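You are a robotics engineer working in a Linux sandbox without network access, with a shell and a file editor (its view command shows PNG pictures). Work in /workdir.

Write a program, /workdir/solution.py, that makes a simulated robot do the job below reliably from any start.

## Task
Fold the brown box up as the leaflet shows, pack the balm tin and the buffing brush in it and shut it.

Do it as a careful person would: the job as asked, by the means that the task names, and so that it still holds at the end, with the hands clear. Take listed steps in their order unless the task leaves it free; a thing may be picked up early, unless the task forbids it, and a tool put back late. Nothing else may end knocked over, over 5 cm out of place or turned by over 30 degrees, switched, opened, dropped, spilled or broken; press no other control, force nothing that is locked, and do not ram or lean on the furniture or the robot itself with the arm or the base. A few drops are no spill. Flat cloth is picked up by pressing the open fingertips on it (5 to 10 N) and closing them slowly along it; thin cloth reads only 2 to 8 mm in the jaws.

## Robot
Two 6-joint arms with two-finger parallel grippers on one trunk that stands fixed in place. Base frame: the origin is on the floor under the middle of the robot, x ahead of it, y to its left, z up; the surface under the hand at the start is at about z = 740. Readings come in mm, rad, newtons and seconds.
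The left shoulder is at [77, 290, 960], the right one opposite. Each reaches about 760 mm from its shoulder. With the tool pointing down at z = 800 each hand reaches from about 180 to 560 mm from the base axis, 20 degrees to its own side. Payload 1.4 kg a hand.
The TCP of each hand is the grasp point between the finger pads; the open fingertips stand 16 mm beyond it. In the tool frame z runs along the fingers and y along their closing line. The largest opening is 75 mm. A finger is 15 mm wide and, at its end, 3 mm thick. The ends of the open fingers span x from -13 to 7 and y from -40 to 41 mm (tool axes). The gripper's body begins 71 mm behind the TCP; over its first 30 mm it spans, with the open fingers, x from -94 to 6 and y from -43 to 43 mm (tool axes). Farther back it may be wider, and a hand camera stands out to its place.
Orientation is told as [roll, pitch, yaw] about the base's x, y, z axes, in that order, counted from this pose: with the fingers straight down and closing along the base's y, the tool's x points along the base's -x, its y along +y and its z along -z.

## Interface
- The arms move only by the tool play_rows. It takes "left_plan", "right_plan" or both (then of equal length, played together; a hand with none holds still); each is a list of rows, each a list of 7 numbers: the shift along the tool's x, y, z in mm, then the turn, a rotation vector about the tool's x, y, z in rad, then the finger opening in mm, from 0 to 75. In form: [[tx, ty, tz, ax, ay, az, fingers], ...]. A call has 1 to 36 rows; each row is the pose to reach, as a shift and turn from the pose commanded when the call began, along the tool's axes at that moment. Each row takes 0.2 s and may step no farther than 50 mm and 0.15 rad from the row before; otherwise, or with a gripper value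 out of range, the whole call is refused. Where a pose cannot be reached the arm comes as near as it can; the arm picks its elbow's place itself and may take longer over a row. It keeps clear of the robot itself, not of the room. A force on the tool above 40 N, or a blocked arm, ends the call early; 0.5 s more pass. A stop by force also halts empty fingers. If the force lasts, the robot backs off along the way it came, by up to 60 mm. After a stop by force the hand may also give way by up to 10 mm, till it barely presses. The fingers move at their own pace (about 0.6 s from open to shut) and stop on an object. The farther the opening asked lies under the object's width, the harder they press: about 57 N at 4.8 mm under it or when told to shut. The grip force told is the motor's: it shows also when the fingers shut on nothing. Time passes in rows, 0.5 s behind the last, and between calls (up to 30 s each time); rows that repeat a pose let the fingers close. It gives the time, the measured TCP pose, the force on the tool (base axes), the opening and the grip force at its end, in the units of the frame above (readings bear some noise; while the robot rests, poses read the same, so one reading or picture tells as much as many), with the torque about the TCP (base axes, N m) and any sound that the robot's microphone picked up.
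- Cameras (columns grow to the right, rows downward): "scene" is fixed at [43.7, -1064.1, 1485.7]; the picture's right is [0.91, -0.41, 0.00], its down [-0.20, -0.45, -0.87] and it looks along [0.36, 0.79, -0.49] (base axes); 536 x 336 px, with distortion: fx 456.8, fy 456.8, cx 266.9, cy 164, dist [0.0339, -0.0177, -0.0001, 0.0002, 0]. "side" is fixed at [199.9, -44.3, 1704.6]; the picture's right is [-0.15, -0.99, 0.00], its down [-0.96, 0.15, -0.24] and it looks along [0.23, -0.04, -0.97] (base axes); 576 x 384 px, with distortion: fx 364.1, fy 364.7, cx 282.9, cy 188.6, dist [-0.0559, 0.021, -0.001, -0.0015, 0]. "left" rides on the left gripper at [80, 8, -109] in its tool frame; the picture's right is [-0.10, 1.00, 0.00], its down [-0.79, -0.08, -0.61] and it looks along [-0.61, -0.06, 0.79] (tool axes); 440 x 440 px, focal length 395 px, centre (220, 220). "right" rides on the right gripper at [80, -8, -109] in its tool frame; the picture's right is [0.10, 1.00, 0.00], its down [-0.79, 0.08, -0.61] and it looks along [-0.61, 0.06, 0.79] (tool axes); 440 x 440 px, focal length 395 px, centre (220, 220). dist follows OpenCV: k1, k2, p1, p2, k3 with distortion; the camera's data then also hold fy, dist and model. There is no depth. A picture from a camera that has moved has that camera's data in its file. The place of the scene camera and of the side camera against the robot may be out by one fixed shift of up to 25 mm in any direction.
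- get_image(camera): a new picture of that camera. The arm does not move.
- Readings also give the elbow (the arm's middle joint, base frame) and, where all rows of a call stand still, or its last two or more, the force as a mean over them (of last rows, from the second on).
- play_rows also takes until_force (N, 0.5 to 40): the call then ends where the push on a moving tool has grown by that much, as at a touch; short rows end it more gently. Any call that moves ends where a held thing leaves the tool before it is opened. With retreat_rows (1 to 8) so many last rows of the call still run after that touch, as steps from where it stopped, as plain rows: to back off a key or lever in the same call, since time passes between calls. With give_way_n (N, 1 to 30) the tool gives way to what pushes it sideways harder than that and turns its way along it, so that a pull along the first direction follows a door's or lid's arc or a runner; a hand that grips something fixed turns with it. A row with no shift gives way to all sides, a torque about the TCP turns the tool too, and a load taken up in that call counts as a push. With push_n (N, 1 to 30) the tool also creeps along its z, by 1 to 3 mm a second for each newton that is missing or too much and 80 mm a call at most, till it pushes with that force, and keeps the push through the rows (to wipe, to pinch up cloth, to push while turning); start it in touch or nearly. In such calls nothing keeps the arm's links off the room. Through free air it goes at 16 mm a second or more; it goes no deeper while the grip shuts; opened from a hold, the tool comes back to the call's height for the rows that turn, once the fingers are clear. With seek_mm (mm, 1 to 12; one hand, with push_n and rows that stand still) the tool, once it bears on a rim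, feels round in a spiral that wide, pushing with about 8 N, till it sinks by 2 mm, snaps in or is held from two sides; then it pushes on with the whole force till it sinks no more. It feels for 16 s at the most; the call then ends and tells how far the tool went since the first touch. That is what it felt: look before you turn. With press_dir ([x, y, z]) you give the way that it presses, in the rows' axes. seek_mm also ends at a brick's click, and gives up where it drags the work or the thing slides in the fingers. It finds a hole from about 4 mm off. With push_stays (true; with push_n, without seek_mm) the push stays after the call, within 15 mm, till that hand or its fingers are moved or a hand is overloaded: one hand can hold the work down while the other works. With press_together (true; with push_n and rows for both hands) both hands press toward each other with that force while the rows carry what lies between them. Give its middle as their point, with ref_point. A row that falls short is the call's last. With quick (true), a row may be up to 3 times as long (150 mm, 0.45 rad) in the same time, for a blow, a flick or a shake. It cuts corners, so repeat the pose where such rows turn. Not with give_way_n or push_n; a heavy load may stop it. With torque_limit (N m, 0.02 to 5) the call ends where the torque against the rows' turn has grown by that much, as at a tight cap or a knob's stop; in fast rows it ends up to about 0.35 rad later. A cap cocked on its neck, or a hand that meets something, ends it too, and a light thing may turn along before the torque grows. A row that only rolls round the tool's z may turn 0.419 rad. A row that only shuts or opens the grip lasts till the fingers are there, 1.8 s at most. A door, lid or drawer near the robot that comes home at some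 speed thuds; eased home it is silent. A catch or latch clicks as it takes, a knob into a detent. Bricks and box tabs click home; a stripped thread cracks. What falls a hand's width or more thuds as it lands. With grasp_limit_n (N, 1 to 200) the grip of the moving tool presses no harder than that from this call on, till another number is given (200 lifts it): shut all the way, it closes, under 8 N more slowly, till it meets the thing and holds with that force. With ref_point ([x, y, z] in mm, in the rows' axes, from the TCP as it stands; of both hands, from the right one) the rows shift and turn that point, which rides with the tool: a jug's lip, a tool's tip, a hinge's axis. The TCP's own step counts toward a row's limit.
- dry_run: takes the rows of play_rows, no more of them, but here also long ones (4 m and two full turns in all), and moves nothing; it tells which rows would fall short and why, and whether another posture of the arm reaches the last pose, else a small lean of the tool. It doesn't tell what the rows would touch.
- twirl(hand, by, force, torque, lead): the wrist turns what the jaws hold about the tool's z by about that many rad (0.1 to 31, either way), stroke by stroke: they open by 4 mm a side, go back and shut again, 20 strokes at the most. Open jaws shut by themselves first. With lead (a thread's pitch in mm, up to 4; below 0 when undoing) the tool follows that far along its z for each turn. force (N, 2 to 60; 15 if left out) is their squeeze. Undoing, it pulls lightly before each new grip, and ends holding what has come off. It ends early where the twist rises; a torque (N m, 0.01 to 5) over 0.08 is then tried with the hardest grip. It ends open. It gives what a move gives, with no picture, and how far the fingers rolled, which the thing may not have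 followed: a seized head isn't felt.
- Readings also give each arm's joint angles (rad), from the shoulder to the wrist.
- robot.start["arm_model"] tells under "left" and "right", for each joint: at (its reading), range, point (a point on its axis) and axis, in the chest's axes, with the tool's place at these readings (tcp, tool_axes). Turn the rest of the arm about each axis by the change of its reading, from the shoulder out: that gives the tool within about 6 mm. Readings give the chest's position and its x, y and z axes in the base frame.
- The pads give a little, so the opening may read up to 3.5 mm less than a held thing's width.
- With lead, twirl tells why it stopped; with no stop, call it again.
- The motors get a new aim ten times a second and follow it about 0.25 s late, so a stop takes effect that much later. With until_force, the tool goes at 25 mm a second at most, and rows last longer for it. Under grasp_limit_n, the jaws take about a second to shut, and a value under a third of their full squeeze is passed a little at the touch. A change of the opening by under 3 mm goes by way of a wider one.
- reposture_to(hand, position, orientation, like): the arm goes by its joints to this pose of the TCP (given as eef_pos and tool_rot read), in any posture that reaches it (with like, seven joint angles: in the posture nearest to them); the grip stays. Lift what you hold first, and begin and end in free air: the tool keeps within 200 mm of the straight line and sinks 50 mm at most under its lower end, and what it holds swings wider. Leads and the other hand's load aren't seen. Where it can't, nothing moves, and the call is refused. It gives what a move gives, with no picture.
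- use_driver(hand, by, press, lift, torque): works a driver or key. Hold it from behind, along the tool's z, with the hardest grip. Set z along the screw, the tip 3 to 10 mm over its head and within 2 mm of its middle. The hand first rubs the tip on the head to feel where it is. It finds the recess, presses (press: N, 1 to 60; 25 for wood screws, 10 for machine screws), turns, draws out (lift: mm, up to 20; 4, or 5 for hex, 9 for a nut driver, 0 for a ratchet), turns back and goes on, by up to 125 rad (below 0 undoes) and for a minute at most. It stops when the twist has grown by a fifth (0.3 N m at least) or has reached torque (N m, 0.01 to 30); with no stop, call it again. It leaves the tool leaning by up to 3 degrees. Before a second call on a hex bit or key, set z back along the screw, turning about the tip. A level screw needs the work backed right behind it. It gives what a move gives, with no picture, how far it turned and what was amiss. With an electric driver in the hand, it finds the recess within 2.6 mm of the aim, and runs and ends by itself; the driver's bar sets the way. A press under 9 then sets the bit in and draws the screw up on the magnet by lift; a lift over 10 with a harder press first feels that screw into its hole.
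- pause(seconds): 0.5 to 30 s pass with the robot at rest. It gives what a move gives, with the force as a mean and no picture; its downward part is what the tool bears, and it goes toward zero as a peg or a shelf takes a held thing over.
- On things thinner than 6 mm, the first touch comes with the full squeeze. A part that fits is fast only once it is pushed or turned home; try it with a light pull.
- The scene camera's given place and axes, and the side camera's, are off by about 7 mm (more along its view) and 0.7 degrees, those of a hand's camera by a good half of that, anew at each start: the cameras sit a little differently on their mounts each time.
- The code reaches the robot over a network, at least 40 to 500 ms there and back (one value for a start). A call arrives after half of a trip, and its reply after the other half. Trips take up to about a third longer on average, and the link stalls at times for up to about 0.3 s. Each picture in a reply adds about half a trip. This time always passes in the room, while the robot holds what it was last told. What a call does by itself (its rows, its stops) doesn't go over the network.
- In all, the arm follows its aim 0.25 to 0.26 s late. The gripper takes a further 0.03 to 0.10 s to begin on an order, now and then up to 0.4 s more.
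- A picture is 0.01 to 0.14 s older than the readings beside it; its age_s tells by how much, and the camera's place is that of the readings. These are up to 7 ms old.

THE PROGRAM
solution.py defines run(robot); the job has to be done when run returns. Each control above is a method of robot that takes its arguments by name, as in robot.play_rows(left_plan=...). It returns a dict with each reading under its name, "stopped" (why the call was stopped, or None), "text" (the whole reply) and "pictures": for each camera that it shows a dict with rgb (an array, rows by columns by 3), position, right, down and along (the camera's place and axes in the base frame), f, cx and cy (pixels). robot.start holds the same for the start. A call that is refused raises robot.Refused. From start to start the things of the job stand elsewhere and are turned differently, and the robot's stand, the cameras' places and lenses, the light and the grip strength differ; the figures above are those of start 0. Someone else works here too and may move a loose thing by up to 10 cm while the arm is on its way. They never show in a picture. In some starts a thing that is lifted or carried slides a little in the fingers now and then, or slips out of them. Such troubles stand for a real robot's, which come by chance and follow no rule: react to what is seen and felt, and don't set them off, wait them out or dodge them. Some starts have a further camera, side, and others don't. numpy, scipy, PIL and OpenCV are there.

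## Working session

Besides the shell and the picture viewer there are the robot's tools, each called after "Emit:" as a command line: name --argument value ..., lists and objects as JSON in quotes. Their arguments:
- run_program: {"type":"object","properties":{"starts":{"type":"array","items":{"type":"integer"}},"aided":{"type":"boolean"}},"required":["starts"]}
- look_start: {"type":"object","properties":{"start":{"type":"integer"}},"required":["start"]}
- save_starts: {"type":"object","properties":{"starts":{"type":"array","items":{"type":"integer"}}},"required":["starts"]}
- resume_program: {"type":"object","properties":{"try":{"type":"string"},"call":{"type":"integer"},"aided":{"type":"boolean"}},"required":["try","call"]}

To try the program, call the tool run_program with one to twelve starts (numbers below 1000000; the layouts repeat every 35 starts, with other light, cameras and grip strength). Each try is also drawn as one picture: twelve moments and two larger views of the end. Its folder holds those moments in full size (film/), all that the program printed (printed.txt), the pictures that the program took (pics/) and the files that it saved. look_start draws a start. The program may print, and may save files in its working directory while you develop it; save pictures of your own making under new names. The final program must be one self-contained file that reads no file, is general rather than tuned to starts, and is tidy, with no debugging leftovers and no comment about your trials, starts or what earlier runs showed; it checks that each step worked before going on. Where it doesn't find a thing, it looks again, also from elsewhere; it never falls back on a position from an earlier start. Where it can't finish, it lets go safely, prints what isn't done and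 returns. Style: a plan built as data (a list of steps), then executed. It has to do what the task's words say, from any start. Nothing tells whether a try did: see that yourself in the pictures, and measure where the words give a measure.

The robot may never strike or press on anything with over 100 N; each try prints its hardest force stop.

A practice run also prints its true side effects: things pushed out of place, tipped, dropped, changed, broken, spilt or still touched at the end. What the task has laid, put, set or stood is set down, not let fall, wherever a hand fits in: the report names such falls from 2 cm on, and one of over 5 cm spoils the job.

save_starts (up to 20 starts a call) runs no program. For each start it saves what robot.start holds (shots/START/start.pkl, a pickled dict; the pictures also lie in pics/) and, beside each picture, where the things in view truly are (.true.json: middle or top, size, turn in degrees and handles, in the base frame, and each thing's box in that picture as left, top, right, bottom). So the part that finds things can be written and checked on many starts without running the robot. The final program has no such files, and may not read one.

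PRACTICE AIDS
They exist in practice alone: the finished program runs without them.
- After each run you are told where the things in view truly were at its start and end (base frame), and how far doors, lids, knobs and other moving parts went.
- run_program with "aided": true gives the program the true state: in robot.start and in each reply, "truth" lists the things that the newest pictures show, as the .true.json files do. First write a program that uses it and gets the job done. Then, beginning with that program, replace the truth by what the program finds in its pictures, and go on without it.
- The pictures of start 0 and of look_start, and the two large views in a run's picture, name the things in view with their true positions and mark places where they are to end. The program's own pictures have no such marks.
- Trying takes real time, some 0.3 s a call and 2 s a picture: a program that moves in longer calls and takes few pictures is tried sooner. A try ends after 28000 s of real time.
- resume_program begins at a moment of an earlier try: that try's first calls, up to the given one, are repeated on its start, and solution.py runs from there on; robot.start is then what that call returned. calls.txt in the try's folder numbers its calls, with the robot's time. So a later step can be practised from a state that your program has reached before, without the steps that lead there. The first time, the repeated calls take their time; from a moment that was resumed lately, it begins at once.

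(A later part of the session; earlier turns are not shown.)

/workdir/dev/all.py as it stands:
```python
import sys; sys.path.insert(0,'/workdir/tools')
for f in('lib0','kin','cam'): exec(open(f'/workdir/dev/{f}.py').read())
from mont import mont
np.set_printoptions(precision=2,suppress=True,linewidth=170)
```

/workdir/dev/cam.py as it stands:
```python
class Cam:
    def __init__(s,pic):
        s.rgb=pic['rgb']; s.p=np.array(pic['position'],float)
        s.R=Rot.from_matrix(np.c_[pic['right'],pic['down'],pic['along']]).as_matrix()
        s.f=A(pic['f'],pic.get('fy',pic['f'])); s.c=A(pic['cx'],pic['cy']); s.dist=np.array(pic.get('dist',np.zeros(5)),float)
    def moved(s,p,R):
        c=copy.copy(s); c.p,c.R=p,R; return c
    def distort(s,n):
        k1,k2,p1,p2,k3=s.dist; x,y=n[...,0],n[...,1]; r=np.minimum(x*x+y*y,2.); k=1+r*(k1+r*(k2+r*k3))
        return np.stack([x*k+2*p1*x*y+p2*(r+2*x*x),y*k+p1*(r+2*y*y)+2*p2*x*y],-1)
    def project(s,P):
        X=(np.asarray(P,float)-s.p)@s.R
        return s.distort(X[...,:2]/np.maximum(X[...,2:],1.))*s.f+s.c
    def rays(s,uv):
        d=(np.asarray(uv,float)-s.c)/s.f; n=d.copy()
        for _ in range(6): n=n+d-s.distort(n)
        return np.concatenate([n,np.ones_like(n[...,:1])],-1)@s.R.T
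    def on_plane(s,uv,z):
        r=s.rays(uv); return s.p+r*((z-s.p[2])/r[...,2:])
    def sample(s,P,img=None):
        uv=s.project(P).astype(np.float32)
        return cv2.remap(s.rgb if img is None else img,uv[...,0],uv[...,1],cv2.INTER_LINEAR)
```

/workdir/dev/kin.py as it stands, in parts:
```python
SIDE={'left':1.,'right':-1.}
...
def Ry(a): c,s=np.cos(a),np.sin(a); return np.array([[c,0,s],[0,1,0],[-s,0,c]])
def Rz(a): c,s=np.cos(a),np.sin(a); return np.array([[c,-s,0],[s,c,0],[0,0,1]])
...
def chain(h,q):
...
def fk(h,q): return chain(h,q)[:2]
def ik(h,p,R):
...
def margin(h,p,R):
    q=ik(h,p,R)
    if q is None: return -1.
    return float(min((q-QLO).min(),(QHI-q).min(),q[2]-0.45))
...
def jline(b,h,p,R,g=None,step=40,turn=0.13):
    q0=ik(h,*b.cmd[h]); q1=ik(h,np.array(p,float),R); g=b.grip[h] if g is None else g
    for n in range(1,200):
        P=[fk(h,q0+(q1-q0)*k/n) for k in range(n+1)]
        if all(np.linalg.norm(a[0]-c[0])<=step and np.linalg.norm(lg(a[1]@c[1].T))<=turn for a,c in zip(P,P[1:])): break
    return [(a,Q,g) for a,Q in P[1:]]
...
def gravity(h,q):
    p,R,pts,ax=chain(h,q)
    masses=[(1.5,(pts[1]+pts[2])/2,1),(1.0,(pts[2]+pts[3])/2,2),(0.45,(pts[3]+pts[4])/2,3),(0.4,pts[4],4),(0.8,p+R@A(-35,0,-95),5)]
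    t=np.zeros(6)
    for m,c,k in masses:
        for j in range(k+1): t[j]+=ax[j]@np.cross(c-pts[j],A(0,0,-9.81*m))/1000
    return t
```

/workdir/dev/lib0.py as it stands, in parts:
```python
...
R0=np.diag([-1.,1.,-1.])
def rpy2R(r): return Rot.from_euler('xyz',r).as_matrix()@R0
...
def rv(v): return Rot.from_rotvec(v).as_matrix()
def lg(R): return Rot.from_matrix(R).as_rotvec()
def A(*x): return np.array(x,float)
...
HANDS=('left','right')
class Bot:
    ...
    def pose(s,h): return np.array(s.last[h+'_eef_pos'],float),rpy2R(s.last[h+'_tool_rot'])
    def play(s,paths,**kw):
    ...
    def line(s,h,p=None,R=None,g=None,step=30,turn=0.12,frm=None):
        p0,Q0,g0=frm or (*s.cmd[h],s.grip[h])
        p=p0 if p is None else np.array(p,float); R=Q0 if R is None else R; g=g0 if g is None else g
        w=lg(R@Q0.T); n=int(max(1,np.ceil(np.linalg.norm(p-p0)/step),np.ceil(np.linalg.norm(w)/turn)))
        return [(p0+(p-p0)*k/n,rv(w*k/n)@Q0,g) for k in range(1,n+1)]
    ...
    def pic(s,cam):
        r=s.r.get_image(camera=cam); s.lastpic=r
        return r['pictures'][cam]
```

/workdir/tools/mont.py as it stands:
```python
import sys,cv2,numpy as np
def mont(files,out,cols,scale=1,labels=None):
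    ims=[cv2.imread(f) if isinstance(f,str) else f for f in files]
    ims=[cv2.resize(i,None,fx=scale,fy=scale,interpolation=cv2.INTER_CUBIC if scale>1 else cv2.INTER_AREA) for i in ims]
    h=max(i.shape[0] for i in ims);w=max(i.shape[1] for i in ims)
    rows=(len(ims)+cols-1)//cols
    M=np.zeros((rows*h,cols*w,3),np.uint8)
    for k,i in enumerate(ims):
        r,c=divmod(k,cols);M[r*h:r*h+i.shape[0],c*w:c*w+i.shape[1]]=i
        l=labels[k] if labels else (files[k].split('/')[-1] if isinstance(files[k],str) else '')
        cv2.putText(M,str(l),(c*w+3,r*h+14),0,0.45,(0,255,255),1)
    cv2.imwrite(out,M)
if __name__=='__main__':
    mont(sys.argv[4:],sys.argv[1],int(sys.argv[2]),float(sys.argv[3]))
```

View /workdir/v/a.png

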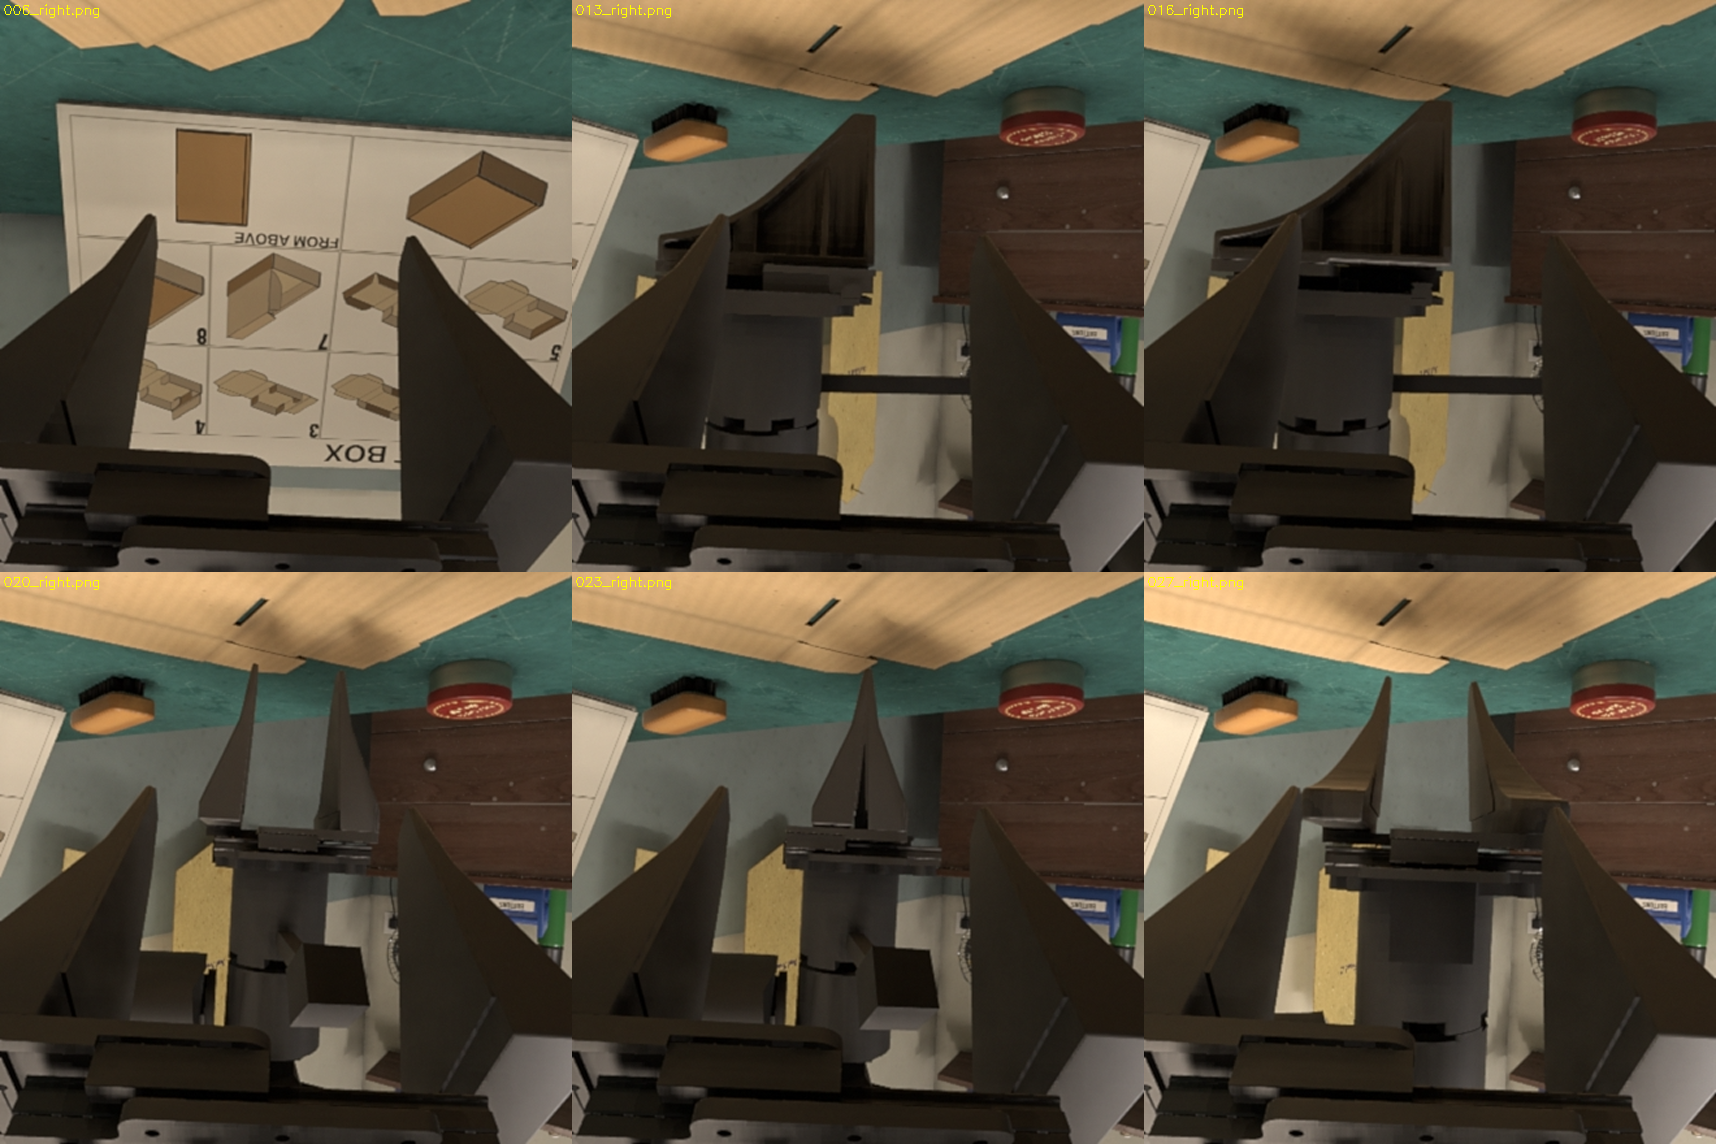

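```bash
cd /workdir; cat > /tmp/t.py <<'E'
exec(open('dev/all.py').read())
D=pickle.load(open('runs/005_start0/data.pkl','rb'))['data']
ims=[]
for s in(0,1,2,3,7,11):
  d=pickle.load(open(f'shots/{s}/start.pkl','rb'))
  for h in HANDS:
    cm=Cam(d['pictures'][h]);p=np.array(d[h+'_eef_pos']);R=rpy2R(d[h+'_tool_rot'])
    im=cv2.resize(cm.rgb[140:240,:,::-1],None,fx=2,fy=2,interpolation=cv2.INTER_CUBIC)
    for y in(-37.5,37.5):
        for x,z in((6,16),(6,6),(-4,16)):
            u=(cm.project(p+R@A(x,y,z))-A(0,140)+.5)*2;cv2.circle(im,(int(u[0]),int(u[1])),2,(0,0,255) if z==16 and x==6 else (255,255,0),-1)
    ims.append(im)
mont(ims,'v/a.png',2,1)
E
python3 /tmp/t.py
```

```text
(no output)
```

View /workdir/v/a.png

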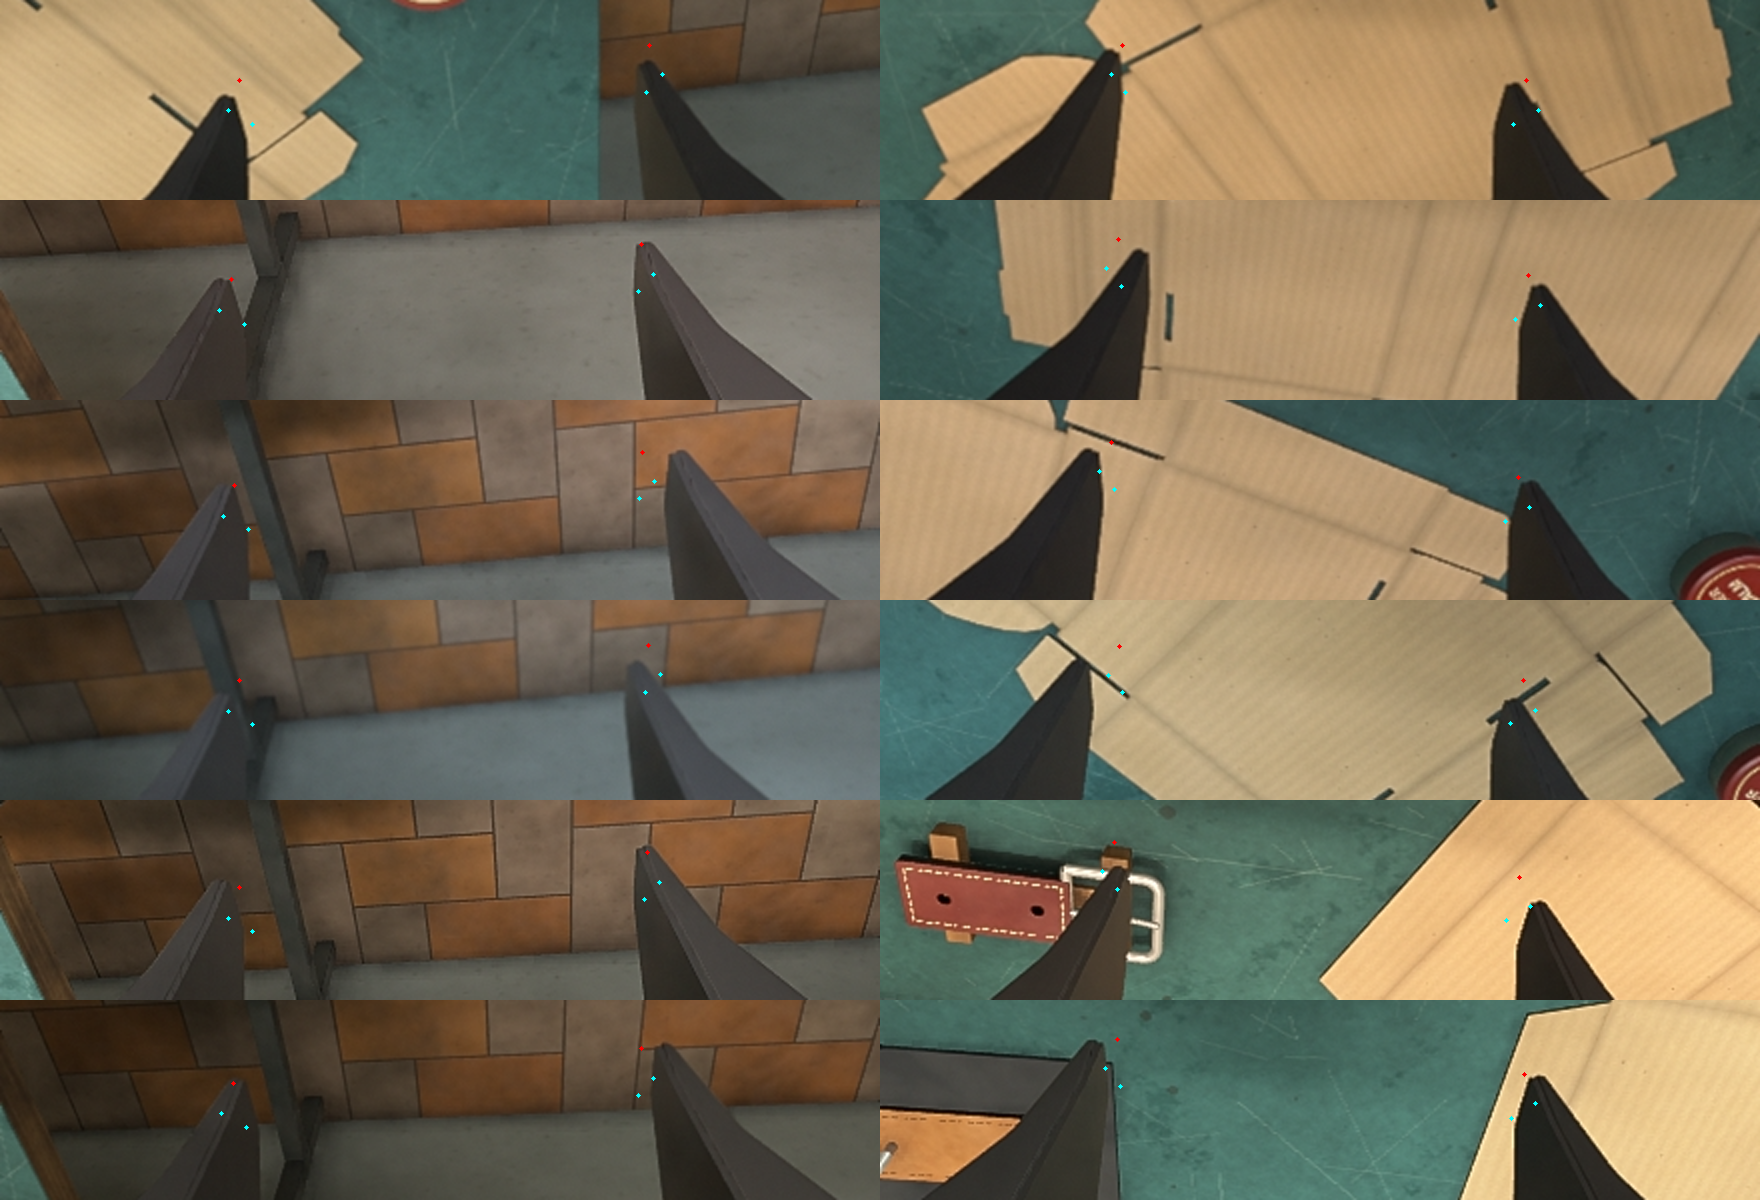

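```bash
cd /workdir; cat > dev/tip.py <<'E'
def find_tip(rgb,uv,half=20):
    u0,v0=int(uv[0])-half,int(uv[1])-half
    win=rgb[v0:v0+2*half+6,u0:u0+2*half].astype(np.float32).max(2)
    win=cv2.resize(win,None,fx=4,fy=4,interpolation=cv2.INTER_LINEAR)
    back=np.median(win[:16]); dark=np.percentile(win[-24:],8)
    if back-dark<45: return None
    n,lab=cv2.connectedComponents((win<(back+dark)/2).astype(np.uint8))
    row=lab[-1][lab[-1]>0]
    if not len(row): return None
    m=lab==np.bincount(row).argmax(); w=m.sum(1); top=np.argmax(w>=8)
    if top<8 or top+40>len(w) or not 14<w[top+10]<48 or not 24<w[top+36]<84: return None
    return A(u0+(np.nonzero(m[top+8])[0].mean()+.5)/4-.5,v0+top/4-.5)
E
cat > /tmp/t.py <<'E'
exec(open('dev/all.py').read());exec(open('dev/tip.py').read())
D=pickle.load(open('runs/005_start0/data.pkl','rb'))['data']
for d in D[-6:]:
    h='left';cm=Cam(d['pic']);p=np.array(d['r'][h+'_eef_pos']);R=rpy2R(d['r'][h+'_tool_rot']);g=d['r'][h+'_finger_gap']
    t=[find_tip(cm.rgb,cm.project(p+R@A(5,s*(g/2+1),15)),12) for s in(-1,1)];print(g,t)
out=[]
for s in range(35):
  d=pickle.load(open(f'shots/{s}/start.pkl','rb'))
  for h in HANDS:
    cm=Cam(d['pictures'][h]);p=np.array(d[h+'_eef_pos']);R=rpy2R(d[h+'_tool_rot']);g=d[h+'_finger_gap']
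    t=[find_tip(cm.rgb,cm.project(p+R@A(5,s*(g/2+1),15))) for s in(-1,1)]
    if t[0] is None or t[1] is None: continue
    r=least_squares(lambda x:np.r_[[cm.project(p+R@(x+A(0,s*(g/2+1),0)))-u for s,u in zip((-1,1),t)]].ravel(),A(5,0,15)) if 'least_squares' in globals() else None
    from scipy.optimize import least_squares
    if r is not None: out.append(np.r_[r.x,np.abs(r.fun).max()])
out=np.array(out);print(len(out),np.median(out,0),out.mean(0),out.std(0))
E
python3 /tmp/t.py
```

```text
0.0 [array([216.  , 178.75]), array([216.  , 178.75])]
15.0 [array([191.75, 181.  ]), array([240.5, 177. ])]
29.9 [array([171.75, 182.5 ]), array([261.12, 175.5 ])]
44.9 [array([151.88, 184.  ]), array([281.38, 173.5 ])]
59.9 [array([132.25, 185.5 ]), array([302.12, 172.  ])]
74.8 [array([112.62, 187.  ]), array([323., 170.])]
25 [ 7.99  0.06 11.45  0.36] [ 7.64  0.03 11.77  0.39] [2.79 2.11 4.34 0.33]
```

```bash
cd /workdir; cat > dev/model.py <<'E'
TIP=A(1,0,16)
MOUNT={h:(A(80,8*SIDE[h],-109.5),Rot.from_matrix(np.c_[A(-.0975*SIDE[h],.9952,0),A(-.787,-.0771*SIDE[h],-.612),A(-.6091,-.0596*SIDE[h],.7908)]).as_matrix()) for h in HANDS}
PRIOR=np.r_[[25]*6,[4]*3,[6]*3,.1,.7,2,4,4,.1,[1.5]*3,[4]*3]
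MEAN=np.r_[[0]*12,0,.5,1,5,5,0,[0]*6]
def true_pose(h,x,q):
    p,R=fk(h,q+(x[:6]+x[12:18]*gravity(h,q))/1000); B=rv(x[21:24]/1000); o=A(60,300*SIDE[h],920)
    return B@(p-o)+o+x[18:21],B@R
def mount(h,x): return MOUNT[h][0]+x[6:9],rv(x[9:12]/1000)@MOUNT[h][1]
def read_q(r,h): return ik(h,np.array(r[h+'_eef_pos']),rpy2R(r[h+'_tool_rot']))
E
cat > /tmp/cal.py <<'E'
exec(open('dev/all.py').read())
for f in('fit0','tip','model'): exec(open(f'dev/{f}.py').read())
D=pickle.load(open('runs/004_start0/data.pkl','rb'));V,cams=pickle.load(open('/tmp/cams.pkl','rb'));T=D['truth']
c=A(*T['brown box']['centre']);c[2]=742.5;RB=Rz(np.radians(T['brown box']['yaw']))
obs=[(d['cam'],read_q(d['r'],d['cam']),cm) for d,cm in zip(D['data'][2:],cams[2:])]
tips={}
for h in HANDS:
    L=[]
    for d in D['data']:
        if d['cam']==h and d['r'][h+'_finger_gap']>70:
            cm=Cam(d['pic']).moved(*MOUNT[h]); t=[find_tip(cm.rgb,cm.project(A(6.5,s*39,15.5))) for s in(-1,1)]
            if t[0] is not None and t[1] is not None: L.append(t)
    tips[h]=np.median(L,0); print(len(L),tips[h],np.std(L,0).ravel())
def res(z):
    out=[];X={'left':z[:24],'right':z[24:48]};Q=Rz(z[50]/1000)
    for h,q,cm in obs:
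        p,R=true_pose(h,X[h],q);mp,mR=mount(h,X[h]);cp=p+R@mp;cR=R@mR
        op=Q@(cm.p-c)+c+A(z[48],z[49],0);oR=Q@cm.R
        out+=[((op+oR[:,2]*250)-(cp+cR[:,2]*250))/.6,lg(oR@cR.T)*1000/2]
    for h in HANDS:
        cm=cams[2].moved(*mount(h,X[h]))
        out+=[(cm.project([A(6.5,-39,15.5),A(6.5,39,15.5)])-tips[h]).ravel()/.3,(X[h]-MEAN)/PRIOR]
    out.append(z[48:]/A(.4,.4,5))
    return np.concatenate(out)
r=least_squares(res,np.r_[MEAN,MEAN,0,0,0],loss='soft_l1');print(r.x[:48].reshape(-1,6),r.x[48:],np.sqrt((r.fun[:len(obs)*6].reshape(-1,6)**2).mean(0)),r.fun[len(obs)*6:][:4])
open('dev/cal0.py','w').write(f"CAL={{'left':np.array({r.x[:24].round(2).tolist()}),'right':np.array({r.x[24:48].round(2).tolist()})}}\nBOX0=({(c+A(r.x[48],r.x[49],-2.5)).round(2).tolist()},{np.radians(T['brown box']['yaw'])+r.x[50]/1000})\n")
E
python3 /tmp/cal.py
cat > dev/exp.py <<'E'
class X(Bot):
    """experiment helper: tip poses in the box frame"""
    def __init__(s,robot):
        super().__init__(robot); s.c=A(*BOX0[0]); s.RB=Rz(BOX0[1]); s.T={}
    def home(s):
        for h in HANDS:
            p=A(250,400*SIDE[h],980)
            s.last=s.r.reposture_to(hand=h,position=list(p),orientation=[0,0,0]); s.cmd[h]=(p,R0)
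    def tip(s,h):
        p,R=true_pose(h,CAL[h],read_q(s.last,h)); return s.RB.T@(p+R@TIP-s.c),s.RB.T@R
    def nominal(s,h,t,R):
        R=s.RB@R; p=s.c+s.RB@np.array(t,float)-R@TIP; pn,Rn=p,R
        for _ in range(3):
            q=ik(h,pn,Rn)
            if q is None: raise ValueError(f'unreachable {h} {t}')
            a,Q=true_pose(h,CAL[h],q); pn=pn+p-a; Rn=R@Q.T@Rn
        if margin(h,pn,Rn)<0: print('MARGIN',h,t,ik(h,pn,Rn))
        return pn,Rn
    def path(s,h,way,step=30,turn=.12):
        out=[];frm=(*s.cmd[h],s.grip[h])
        for t,R,g in way:
            out+=s.line(h,*s.nominal(h,t,R),g,step,turn,frm); frm=out[-1]
        return out
    def to(s,h,t,R,g=None,step=30,**kw):
        r=s.play({h:s.path(h,[(t,R,s.grip[h] if g is None else g)],step)},**kw); s.chk(); return r
    def jto(s,h,t,R,g=None):
        r=s.play({h:jline(s,h,*s.nominal(h,t,R),g)}); s.chk(); return r
    def chk(s):
        for l in s.last['text'].split('\n'):
            if any(w in l for w in('short','sound','click','heard','thud')): print('!!',l[:200])
    def rep(s,label,h=None,*names):
        T={t['name'].replace('brown box ',''):t for t in s.last.get('truth',[])}; s.T=T
        o=f'{label} t={s.last["time"]}'
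        if h: o+=f' tip {s.tip(h)[0].round(1)} F {(s.RB.T@np.array(s.last[h+"_contact_force"])).round(1)} g {s.last[h+"_finger_gap"]}'
        if 'brown box' in T:
            b=T['brown box']; o+=f' box {(s.RB.T@(A(*b["centre"])-s.c)).round(0)} {b["yaw"]} {b["tilt"]}'
        print(o,{n:T[n]['now'] for n in names if n in T})
def tool(az,tilt,roll=0.):
    """fingers point down, leaning by tilt toward azimuth az (deg); roll 0: camera behind"""
    return Rz(np.radians(az))@Ry(-np.radians(tilt))@R0@Rz(np.radians(roll))
np.set_printoptions(precision=2,suppress=True,linewidth=200)
E
cat > dev/e4.py <<'E'
def run(robot):
    b=X(robot); b.home(); b.pic('side')
    RL=tool(100,25); b.jto('left',A(0,-20,60),RL,0); b.rep('L above','left')
    for z in(10,5,3,1,-2,-5,-8):
        b.to('left',A(0,-20,z),RL); b.rep(f'L {z}','left')
    R=tool(180,25); b.jto('right',A(150,0,60),R,0)
    for z in(10,5,2,0,-2):
        b.to('right',A(150,0,z),R); b.rep(f'R {z}','right')
    N=('right side','right front ear')
    for x in(142,138,135,132,129):
        b.to('right',A(x,0,-1),R); b.rep(f'x {x}','right',*N)
    for z in(2,5,8,12,16):
        b.to('right',A(129-z*.3,0,z),R); b.rep(f'z {z}','right',*N)
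    b.pic('right'); b.pic('left'); b.pic('side')
E
cat > tools/mk.sh <<'E'
#!/bin/bash
cd /workdir; cat dev/lib0.py dev/kin.py dev/cam.py dev/model.py dev/cal0.py dev/exp.py dev/$1.py > solution.py; python3 -c "import ast;ast.parse(open('solution.py').read())"
E
chmod +x tools/mk.sh; tools/mk.sh e4
```

```text
8 [[112.62 187.25]
 [323.06 170.25]] [6.07 5.55 0.1  0.08]
9 [[114.88 164.25]
 [316.38 181.  ]] [0.13 0.08 0.13 0.21]
[[  5.6   -2.1   -8.01   7.21  17.03 -17.25]
 [  3.31   0.98   0.41   1.74  -0.27  -2.44]
 [ -0.     0.12   0.8    5.67   7.7   -0.  ]
 [  0.49   0.47   0.11   9.57  -1.5   -0.14]
 [ -6.42   4.86   1.9   -0.69 -24.37  22.03]
 [  5.31   0.37  -6.71  -6.3   -1.21  -1.83]
 [ -0.     0.21  -0.17   9.96  19.25  -0.  ]
 [ -0.35  -2.32   1.02  -4.67  -8.48  -0.16]] [-0.01  0.06 -0.29] [1.21 1.14 0.69 0.64 0.58 1.17] [-0.12 -0.14 -0.12 -0.1 ]
```

Emit:
run_program --starts '[0]' --aided true

```text
start 0: the program ran to its end; ended at 31 s after 30 calls; force stops 1, the hardest at 43 N; side effects: kit box is still touched; picture: runs/006_start0/film.png
truly, at the start (base frame, mm): brown box middle [440.0, -101.0, 741.0], turned -148.0 degrees; balm tin middle [366.0, 123.0, 752.0], turned 37.0 degrees; brown box inside top [441.0, -103.0, 743.0], turned -148.0 degrees; buffing brush middle [637.0, 54.0, 754.0], turned 19.0 degrees; brown box right side middle [344.0, -161.0, 741.0], turned to 0.0 degrees (shut 90.0, open 0.0); brown box right front ear middle [294.0, -81.0, 741.0], turned to -0.0 degrees (shut 90.0, open 0.0); brown box inner wall middle [364.0, 19.0, 741.0], turned to 0.0 degrees (shut 90.0, open 0.0); brown box wall top middle [377.0, -1.0, 741.0], turned to -0.0 degrees (shut 90.0, open 0.0); brown box right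 back ear middle [394.0, -240.0, 741.0], turned to 0.0 degrees (shut 90.0, open 0.0); brown box front wall middle [391.0, -22.0, 741.0], turned to -0.0 degrees (shut 90.0, open 0.0); brown box left front ear middle [485.0, 39.0, 741.0], turned to -0.0 degrees (shut 90.0, open 0.0); brown box back wall middle [490.0, -180.0, 741.0], turned to -0.0 degrees (shut 90.0, open 0.0); brown box right lid wing middle [450.0, -312.0, 741.0], turned to 0.0 degrees (shut 90.0, open 0.0); brown box lid middle [536.0, -255.0, 741.0], turned to 0.0 degrees (shut 90.0, open 0.0); brown box left side middle [536.0, -41.0, 741.0], turned to 0.0 degrees (shut 90.0, open 0.0); brown box left back ear middle [585.0, -120.0, 741.0], turned to 0.0 degrees (shut 90.0, open 0.0)
truly, at the end (base frame, mm): brown box middle [440.0, -102.0, 741.0], turned -148.0 degrees; balm tin middle [366.0, 123.0, 752.0], turned 37.0 degrees; brown box inside top [441.0, -103.0, 743.0], turned -148.0 degrees; buffing brush middle [637.0, 54.0, 754.0], turned 19.0 degrees; brown box right side middle [345.0, -162.0, 742.0], turned to 0.0 degrees (shut 90.0, open 0.0); brown box front wall middle [391.0, -23.0, 742.0], turned to 0.0 degrees (shut 90.0, open 0.0); brown box wall top middle [378.0, -2.0, 742.0], turned to -0.0 degrees (shut 90.0, open 0.0); brown box right back ear middle [394.0, -240.0, 742.0], turned to 0.0 degrees (shut 90.0, open 0.0); brown box right front ear middle [294.0, -81.0, 742.0], turned to 0.0 degrees (shut 90.0, open 0.0); brown box left side middle [536.0, -42.0, 742.0], turned to 0.0 degrees (shut 90.0, open 0.0); brown box inner wall middle [365.0, 19.0, 742.0], turned to -0.0 degrees (shut 90.0, open 0.0); brown box back wall middle [490.0, -181.0, 741.0], turned to 0.0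 degrees (shut 90.0, open 0.0); brown box left front ear middle [486.0, 39.0, 742.0], turned to 0.0 degrees (shut 90.0, open 0.0); brown box left back ear middle [585.0, -120.0, 742.0], turned to 0.0 degrees (shut 90.0, open 0.0); brown box right lid wing middle [451.0, -312.0, 742.0], turned to 0.0 degrees (shut 90.0, open 0.0); brown box lid middle [537.0, -255.0, 742.0], turned to -0.0 degrees (shut 90.0, open 0.0)
truly, parts that move: brown box right side turns from 90 (shut) to 0 (open) degrees: 0 at the start, 0 to 0 on the way, 0 at the end; brown box right front ear turns from 90 (shut) to 0 (open) degrees: -0 at the start, -0 to -0 on the way, 0 at the end; brown box inner wall turns from 90 (shut) to 0 (open) degrees: 0 at the start, 0 to 0 on the way, -0 at the end; brown box wall top turns from 90 (shut) to 0 (open) degrees: -0 at the start, -0 to -0 on the way, -0 at the end; brown box right back ear turns from 90 (shut) to 0 (open) degrees: 0 at the start, 0 to 0 on the way, 0 at the end; brown box front wall turns from 90 (shut) to 0 (open) degrees: -0 at the start, -0 to -0 on the way, 0 at the end; brown box left front ear turns from 90 (shut) to 0 (open) degrees: -0 at the start, -0 to -0 on the way, 0 at the end; brown box back wall turns from 90 (shut) to 0 (open) degrees: -0 at the start, -0 to -0 on the way, 0 at the end
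=8.8 tip [ -0.8 -24.8  14. ] F [-0.2 -0.9  1.5] g 0.0 box [0. 0. 1.] -148.0 0 {}
L 5 t=9.7 tip [ -0.8 -22.1   7.5] F [-0.2 -3.5  1.2] g 0.0 box [0. 0. 1.] -148.0 0 {}
L 3 t=10.6 tip [ -1.8 -21.    5.8] F [ 0.2 -0.7  2.5] g 0.0 box [0. 0. 1.] -148.0 0 {}
L 1 t=11.5 tip [ -1.7 -20.9   5.3] F [-0.  -1.4  3.9] g 0.0 box [0. 0. 1.] -148.0 0 {}
L -2 t=12.4 tip [ -0.9 -21.    4.3] F [ 0.  -4.1  8.1] g 0.0 box [0. 0. 1.] -148.0 0 {}
L -5 t=13.3 tip [ -1.2 -21.3   3.4] F [ 2.1 -8.7 12.7] g 0.0 box [0. 0. 1.] -148.0 0 {}
L -8 t=14.2 tip [ -0.9 -21.5   2.6] F [ 1.3 -2.2 19. ] g 0.0 box [0. 0. 1.] -148.0 0 {}
R 10 t=17.6 tip [158.2   1.3   7.8] F [-0.6  0.8  2.8] g 0.2 box [1. 1. 1.] -148.0 0 {}
R 5 t=18.5 tip [152.2   2.2   4.6] F [-0.4  0.6  2.8] g 0.2 box [1. 1. 1.] -148.0 0 {}
R 2 t=19.4 tip [151.3   2.2   2.9] F [3.  1.1 7.8] g 0.2 box [1. 1. 1.] -148.0 0 {}
R 0 t=20.3 tip [151.7   2.1   2.2] F [ 3.6  1.5 19.5] g 0.2 box [1. 1. 1.] -148.0 0 {}
R -2 t=21.2 tip [152.3   1.8   1.3] F [ 9.2  2.  30.6] g 0.2 box [1. 1. 1.] -148.0 0 {}
x 142 t=22.1 tip [152.2   1.9   0.5] F [11.8  0.8 31.6] g 0.2 box [1. 1. 1.] -148.0 0 {'right side': 0.0, 'right front ear': 0.0}
x 138 t=23.0 tip [153.    1.7  -0.7] F [13.1  1.4 34.7] g 0.2 box [1. 1. 1.] -148.0 0 {'right side': 0.0, 'right front ear': 0.0}
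x 135 t=23.9 tip [153.    1.8  -0.8] F [14.   0.8 36.8] g 0.2 box [1. 1. 1.] -148.0 0 {'right side': 0.0, 'right front ear': 0.0}
x 132 t=24.8 tip [152.7   1.8  -1.1] F [13.8  1.  35.2] g 0.2 box [1. 1. 1.] -148.0 0 {'right side': 0.0, 'right front ear': 0.0}
STOPPED stopped in row 1 (right hand): the force on the tool passed its limit at 43 N (the readings are from after the stop); the commanded pose is now the measured one
x 129 t=26.0 tip [151.4   3.1   1.7] F [ 5.7 -0.6 18.6] g 0.5 box [1. 1. 1.] -148.0 0 {'right side': 0.0, 'right front ear': 0.0}
z 2 t=26.9 tip [152.5   1.9  -1.1] F [11.8  1.9 34.8] g 0.5 box [1. 1. 1.] -148.0 0 {'right side': 0.0, 'right front ear': 0.0}
z 5 t=27.8 tip [150.8   2.5   1.1] F [10.8  0.1 34.2] g 0.5 box [1. 1. 1.] -148.0 0 {'right side': 0.0, 'right front ear': 0.0}
z 8 t=28.7 tip [149.7   2.5   2. ] F [11.2  0.3 19.1] g 0.4 box [1. 1. 1.] -148.0 0 {'right side': 0.0, 'right front ear': 0.0}
z 12 t=29.6 tip [134.7   0.5   6.5] F [-1.   1.2 -0.5] g 0.0 box [1. 1. 1.] -148.0 0 {'right side': 0.0, 'right front ear': 0.0}
z 16 t=30.5 tip [124.7  -0.2  13.1] F [ 0.8  1.5 -2.8] g 0.0 box [1. 1. 1.] -148.0 0 {'right side': 0.0, 'right front ear': 0.0}
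```

```bash
cd /workdir; cat >> dev/exp.py <<'E'
import builtins
_LOG=[]
def print(*a): _LOG.append(' '.join(str(x) for x in a))
def run(robot):
    import traceback
    b=X(robot); b.store=[]
    try: main(b,robot)
    except Exception: print(traceback.format_exc()); builtins.print(traceback.format_exc()[-500:])
    open('log.txt','w').write('\n'.join(_LOG)); pickle.dump(b.store,open('store.pkl','wb'))
E
cat > dev/e5.py <<'E'
def main(b,robot):
    b.home(); h='right'
    def st(label):
        qc=ik(h,*b.cmd[h]); q=read_q(b.last,h); p,R=b.pose(h)
        b.store.append((label,qc,q,b.last[h+'_contact_force'],b.last[h+'_torque']))
        print(label,b.last['time'],'dq',((qc-q)*1000).round(0),'tcp err',(p-b.cmd[h][0]).round(1),'F',b.last[h+'_contact_force'])
    def watch(label,n=3):
        st(label)
        for i in range(n): b.last=robot.pause(seconds=.5); st('   ')
    R=tool(180,25); b.jto(h,A(160,0,70),R,0); watch('jto')
    b.to(h,A(160,0,20),R); watch('down fast')
    b.to(h,A(160,0,70),R,step=5); watch('up slow',1)
    b.to(h,A(160,0,20),R,step=5); watch('down slow')
    b.to(h,A(160,0,18),R); watch('down 2',1)
    b.to(h,A(160,0,20),R); watch('up 2',1)
    b.to(h,A(155,0,20),R); watch('x-5',1)
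    b.to(h,A(115,0,20),R,step=4); watch('x-40',2)
    b.to(h,A(115,40,20),R,step=4); watch('y+40',2)
    b.to(h,A(115,0,20),R,step=4); watch('y-40',2)
    b.to(h,A(160,0,20),R,step=4); watch('x+45',2)
    for i in range(3): b.to(h,A(160,0,20),R); st('same')
    b.to(h,A(160,0,6),R,step=3); watch('near',1)
    b.to(h,A(160,0,-3),R,step=3); watch('press',4)
    for t in((165,0,-3),(170,0,-3),(160,6,-3),(160,-6,-3),(160,0,-3)): b.to(h,A(*t),R,step=3); watch(str(t),1)
    b.to(h,A(160,0,20),R,step=3); watch('up',2)
E
tools/mk.sh e5
```

```text
(no output)
```

Emit:
run_program --starts '[0]' --aided true

```text
start 0: the program ran to its end; ended at 79 s after 57 calls; force stops 3, the hardest at 47 N; side effects: none; picture: runs/007_start0/film.png
truly, at the start (base frame, mm): brown box middle [440.0, -101.0, 741.0], turned -148.0 degrees; balm tin middle [366.0, 123.0, 752.0], turned 37.0 degrees; brown box inside top [441.0, -103.0, 743.0], turned -148.0 degrees; buffing brush middle [637.0, 54.0, 754.0], turned 19.0 degrees; brown box right side middle [344.0, -161.0, 741.0], turned to 0.0 degrees (shut 90.0, open 0.0); brown box right front ear middle [294.0, -81.0, 741.0], turned to -0.0 degrees (shut 90.0, open 0.0); brown box inner wall middle [364.0, 19.0, 741.0], turned to 0.0 degrees (shut 90.0, open 0.0); brown box wall top middle [377.0, -1.0, 741.0], turned to -0.0 degrees (shut 90.0, open 0.0); brown box right back ear middle [394.0, -240.0, 741.0], turned to 0.0 degrees (shut 90.0, open 0.0); brown box front wall middle [391.0, -22.0, 741.0], turned to -0.0 degrees (shut 90.0, open 0.0); brown box left front ear middle [485.0, 39.0, 741.0], turned to -0.0 degrees (shut 90.0, open 0.0); brown box back wall middle [490.0, -180.0, 741.0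], turned to -0.0 degrees (shut 90.0, open 0.0); brown box right lid wing middle [450.0, -312.0, 741.0], turned to 0.0 degrees (shut 90.0, open 0.0); brown box lid middle [536.0, -255.0, 741.0], turned to 0.0 degrees (shut 90.0, open 0.0); brown box left side middle [536.0, -41.0, 741.0], turned to 0.0 degrees (shut 90.0, open 0.0); brown box left back ear middle [585.0, -120.0, 741.0], turned to 0.0 degrees (shut 90.0, open 0.0)
truly, at the end (base frame, mm): brown box middle [440.0, -101.0, 741.0], turned -148.0 degrees; balm tin middle [366.0, 123.0, 752.0], turned 37.0 degrees; brown box inside top [441.0, -103.0, 743.0], turned -148.0 degrees; buffing brush middle [637.0, 54.0, 754.0], turned 19.0 degrees; brown box right side middle [344.0, -161.0, 741.0], turned to 0.0 degrees (shut 90.0, open 0.0); brown box right back ear middle [394.0, -240.0, 741.0], turned to 0.0 degrees (shut 90.0, open 0.0); brown box right front ear middle [294.0, -81.0, 741.0], turned to -0.0 degrees (shut 90.0, open 0.0); brown box front wall middle [391.0, -22.0, 741.0], turned to -0.0 degrees (shut 90.0, open 0.0); brown box back wall middle [490.0, -180.0, 741.0], turned to -0.0 degrees (shut 90.0, open 0.0); brown box right lid wing middle [450.0, -312.0, 741.0], turned to 0.0 degrees (shut 90.0, open 0.0); brown box wall top middle [377.0, -1.0, 741.0], turned to -0.0 degrees (shut 90.0, open 0.0); brown box inner wall middle [364.0, 19.0, 741.0], turned to 0.0 degrees (shut 90.0, open 0.0); brown box lid middle [536.0, -255.0, 741.0], turned to 0.0 degrees (shut 90.0, open 0.0); brown box left side middle [536.0, -41.0, 741.0], turned to 0.0 degrees (shut 90.0, open 0.0); brown box left back ear middle [585.0, -120.0, 741.0], turned to 0.0 degrees (shut 90.0, open 0.0); brown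 box left front ear middle [485.0, 39.0, 741.0], turned to -0.0 degrees (shut 90.0, open 0.0)
truly, parts that move: brown box right side turns from 90 (shut) to 0 (open) degrees: 0 at the start, 0 to 0 on the way, 0 at the end; brown box right front ear turns from 90 (shut) to 0 (open) degrees: -0 at the start, -0 to -0 on the way, -0 at the end; brown box inner wall turns from 90 (shut) to 0 (open) degrees: 0 at the start, 0 to 0 on the way, 0 at the end; brown box wall top turns from 90 (shut) to 0 (open) degrees: -0 at the start, -0 to -0 on the way, -0 at the end; brown box right back ear turns from 90 (shut) to 0 (open) degrees: 0 at the start, 0 to 0 on the way, 0 at the end; brown box front wall turns from 90 (shut) to 0 (open) degrees: -0 at the start, -0 to -0 on the way, -0 at the end; brown box left front ear turns from 90 (shut) to 0 (open) degrees: -0 at the start, -0 to -0 on the way, -0 at the end; brown box back wall turns from 90 (shut) to 0 (open) degrees: -0 at the start, -0 to -0 on the way, -0 at the end
```

```bash
cd /workdir; cat $(ls -d runs/* | tail -1)/log.txt | sed 's/\. / /g; s/  */ /g'; python3 - <<'E'
exec(open('dev/all.py').read())
import glob
S=pickle.load(open(sorted(glob.glob('runs/*'))[-1]+'/store.pkl','rb'))
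T=[];Dq=[]
for l,qc,q,F,M in S:
    p,R,pts,ax=chain('right',q)
    T.append([a@(np.cross(p-c,F)/1000+M) for a,c in zip(ax,pts)]);Dq.append(qc-q)
T=np.array(T);Dq=np.array(Dq)
for j in range(6):
    k=np.polyfit(Dq[:,j],T[:,j],1);print(j,k,np.std(T[:,j]-np.polyval(k,Dq[:,j])),T[:,j].std())
E
```

```text
jto 5.2 dq [ 5 -7 6 -37 -5 14.] tcp err [-5.6 -5.7 -2.5] F [-0.4, 0.1, 2.3]
 6.4 dq [ 1 -7 3 1 -6 7.] tcp err [ 1.1 -1.3 -1 ] F [0.9, -0.9, 1.2]
 7.6 dq [ 1 -8 3 1 -6 7.] tcp err [ 1.1 -1.3 -1.1] F [0.6, -0.7, 1.4]
 8.8 dq [ 1 -7 3 1 -6 7.] tcp err [ 1 -1.3 -1.1] F [0.3, -0.5, 0.9]
down fast 9.9 dq [ 2 5 14 -50 -4 10.] tcp err [-3.4 -3.5 1.2] F [1.3, -0.4, 1.4]
 11.0 dq [ 1 3 15 -24 -5 8.] tcp err [ 2.1 -0.6 2.3] F [-0.3, -1.7, 2.2]
 12.2 dq [ 1 3 15 -23 -5 8.] tcp err [ 2 -0.7 2.2] F [0.3, -0.2, 2.5]
 13.4 dq [ 1 3 14 -23 -5 8.] tcp err [ 1.9 -0.7 2.2] F [0.2, -1.0, 2.0]
up slow 16.1 dq [ 0 -5 -1 13 -6 6.] tcp err [ 2.5 -0.4 -0.6] F [0.1, 1.0, -3.1]
 17.3 dq [ 0 -2 -1 6 -7 6.] tcp err [ 1.5 -0.9 -0.2] F [2.0, 0.3, -2.2]
down slow 20.0 dq [ -3 2 5 -18 -5 7.] tcp err [-1.4 -0.9 0.3] F [0.1, 0.2, 2.0]
 21.2 dq [ -4 2 2 -10 -7 5.] tcp err [-0.8 -0.8 0.3] F [0.6, -0.4, 1.4]
 22.4 dq [ -4 2 3 -11 -7 5.] tcp err [-0.8 -0.8 0.3] F [-0.3, -0.2, 2.0]
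 23.6 dq [ -4 1 2 -11 -7 5.] tcp err [-0.9 -0.8 0.2] F [-0.5, -0.3, 2.1]
down 2 24.5 dq [ -2 7 3 -17 -6 7.] tcp err [-0.8 -1.2 1.3] F [-1.2, -0.8, 2.5]
 25.6 dq [ -2 6 4 -17 -6 6.] tcp err [-0.7 -1.1 1.3] F [-1.6, -0.5, 2.0]
up 2 26.6 dq [-2 -1 -0 -6 -7 5.] tcp err [-1.1 -1.4 -0.6] F [3.0, 0.9, -2.2]
 27.7 dq [-2 -1 -0 -6 -7 5.] tcp err [-1.1 -1.4 -0.6] F [2.5, 1.0, -2.0]
x-5 28.6 dq [-1 5 -1 1 -5 9.] tcp err [ 0.9 -0.7 1 ] F [-2.1, -1.8, 1.9]
 29.8 dq [-1 5 -1 0 -5 9.] tcp err [ 1 -0.6 1.1] F [-2.4, -1.0, 1.9]
x-40 32.7 dq [ 2 6 -1 6 4 11.] tcp err [1.9 0.4 1.8] F [-2.9, -1.5, 1.1]
 33.9 dq [ 1 5 0 3 3 10.] tcp err [1.7 0.6 1.8] F [-2.9, -1.7, 1.3]
 35.1 dq [ 1 5 1 2 3 10.] tcp err [1.8 0.7 1.8] F [-2.9, -2.1, 0.7]
y+40 38.0 dq [ -3 6 -9 16 -9 -11.] tcp err [0.9 0.1 0.8] F [-1.8, -0.1, 2.0]
 39.2 dq [-2 6 -9 16 -8 -9.] tcp err [0.8 0.1 0.8] F [-2.8, -0.3, 1.7]
 40.4 dq [-2 6 -9 16 -8 -8.] tcp err [ 0.9 -0 0.8] F [-2.8, 0.2, 0.1]
y-40 43.2 dq [ 3 -6 5 -8 8 14.] tcp err [-0.7 -0.8 -1.2] F [1.5, 0.0, -2.9]
 44.4 dq [ 3 -5 5 -9 6 12.] tcp err [-0.6 -0.8 -1.1] F [1.4, 0.1, -1.8]
 45.6 dq [ 3 -5 5 -9 6 12.] tcp err [-0.6 -0.8 -1.1] F [1.5, 0.6, -2.0]
x+45 48.7 dq [-5 -1 0 -9 -4 -9.] tcp err [-2.5 0.1 -0.7] F [2.6, 1.9, -1.5]
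 49.9 dq [-4 -1 0 -9 -4 -8.] tcp err [-2.4 -0.3 -0.8] F [1.5, 2.7, -1.5]
 51.1 dq [-4 -1 0 -9 -4 -8.] tcp err [-2.4 -0.3 -0.8] F [1.8, 3.1, -1.1]
same 52.0 dq [-4 -1 -0 -9 -3 -8.] tcp err [-2.5 -0.4 -0.8] F [2.7, 1.9, -1.4]
same 52.9 dq [-4 -1 -0 -9 -3 -8.] tcp err [-2.5 -0.4 -0.8] F [2.0, 2.0, -1.8]
same 53.8 dq [-4 -1 -0 -9 -3 -8.] tcp err [-2.5 -0.4 -0.8] F [2.4, 1.9, -0.1]
near 55.5 dq [ 0 1 2 -12 -1 -5.] tcp err [-1.4 -0.6 -0 ] F [0.5, 0.7, 1.5]
 56.6 dq [-0 1 0 -6 -1 -5.] tcp err [-1.1 -0.5 -0.1] F [0.2, 1.0, 2.3]
press 58.1 dq [ -4 17 6 -44 -4 -7.] tcp err [-4.2 -1.1 2.6] F [-9.4, -5.6, 35.4]
 59.3 dq [ -4 17 6 -44 -4 -7.] tcp err [-4.2 -1.1 2.6] F [-9.9, -4.5, 34.7]
 60.5 dq [ -4 17 6 -44 -4 -7.] tcp err [-4.2 -1.1 2.6] F [-10.2, -5.3, 34.7]
 61.7 dq [ -4 17 6 -44 -4 -7.] tcp err [-4.2 -1.1 2.6] F [-10.4, -5.4, 35.5]
 62.9 dq [ -4 17 6 -44 -4 -7.] tcp err [-4.2 -1.1 2.6] F [-9.8, -5.1, 34.9]
(165, 0, -3) 64.0 dq [ -4 14 4 -17 -3 -8.] tcp err [0.2 1.2 3.1] F [-7.6, -2.9, 31.3]
 65.2 dq [ -4 14 4 -17 -3 -8.] tcp err [0.2 1.2 3.1] F [-7.4, -3.5, 31.1]
(170, 0, -3) 66.2 dq [ -3 15 7 0 -0 -11.] tcp err [5.5 3.9 5 ] F [-4.1, -0.5, 23.1]
 67.4 dq [ -4 17 4 7 -2 -12.] tcp err [5.6 3.9 5.1] F [-3.8, -1.2, 21.7]
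(160, 6, -3) 68.9 dq [ -3 17 1 -37 17 -20.] tcp err [-6.5 2.1 2.1] F [-11.2, -2.6, 33.2]
 70.1 dq [ -3 17 1 -37 17 -20.] tcp err [-6.5 2.1 2.1] F [-12.2, -2.6, 33.0]
STOPPED stopped in row 5 (right hand): the force on the tool passed its limit at 47 N (the readings are from after the stop); the commanded pose is now the measured one
(160, -6, -3) 71.8 dq [0 0 0 0 0 0.] tcp err [0 0 0.] F [-6.0, -3.7, 23.8]
 73.0 dq [ 1 0 -0 -0 1 -1.] tcp err [-0.2 0 0 ] F [-6.1, -3.4, 22.0]
STOPPED stopped in row 2 (right hand): the force on the tool passed its limit at 47 N (the readings are from after the stop); the commanded pose is now the measured one
(160, 0, -3) 74.3 dq [0 0 0 0 0 0.] tcp err [0 0 0.] F [-6.6, -4.0, 24.4]
 75.5 dq [-0 -1 2 -3 -0 -0.] tcp err [0 0 0.] F [-7.8, -3.5, 24.6]
STOPPED stopped in row 2 (right hand): the force on the tool passed its limit at 40 N (the readings are from after the stop); the commanded pose is now the measured one
up 76.4 dq [0 0 0 0 0 0.] tcp err [0 0 0.] F [-2.4, -1.2, 7.1]
 77.6 dq [ 0 0 0 -1 0 0.] tcp err [0 0 0.1] F [-2.6, -2.0, 7.3]
 78.8 dq [ 0 0 0 -1 0 0.] tcp err [0 0 0.1] F [-1.4, -1.1, 6.1]0 [-32.57  -0.04] 0.20104569577686515 0.2166413496233153
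1 [-238.09   -0.71] 1.5266810100907093 2.3369920942442586
2 [-51.73  -0.27] 0.7167393525059629 0.7583434946055099
3 [-6.74  0.02] 0.43068230667949886 0.4452237934405446
4 [-15.36  -0.04] 0.1445346456687835 0.16598499597702374
5 [-7.31  0.02] 0.03377294493888446 0.07177983300135504
```

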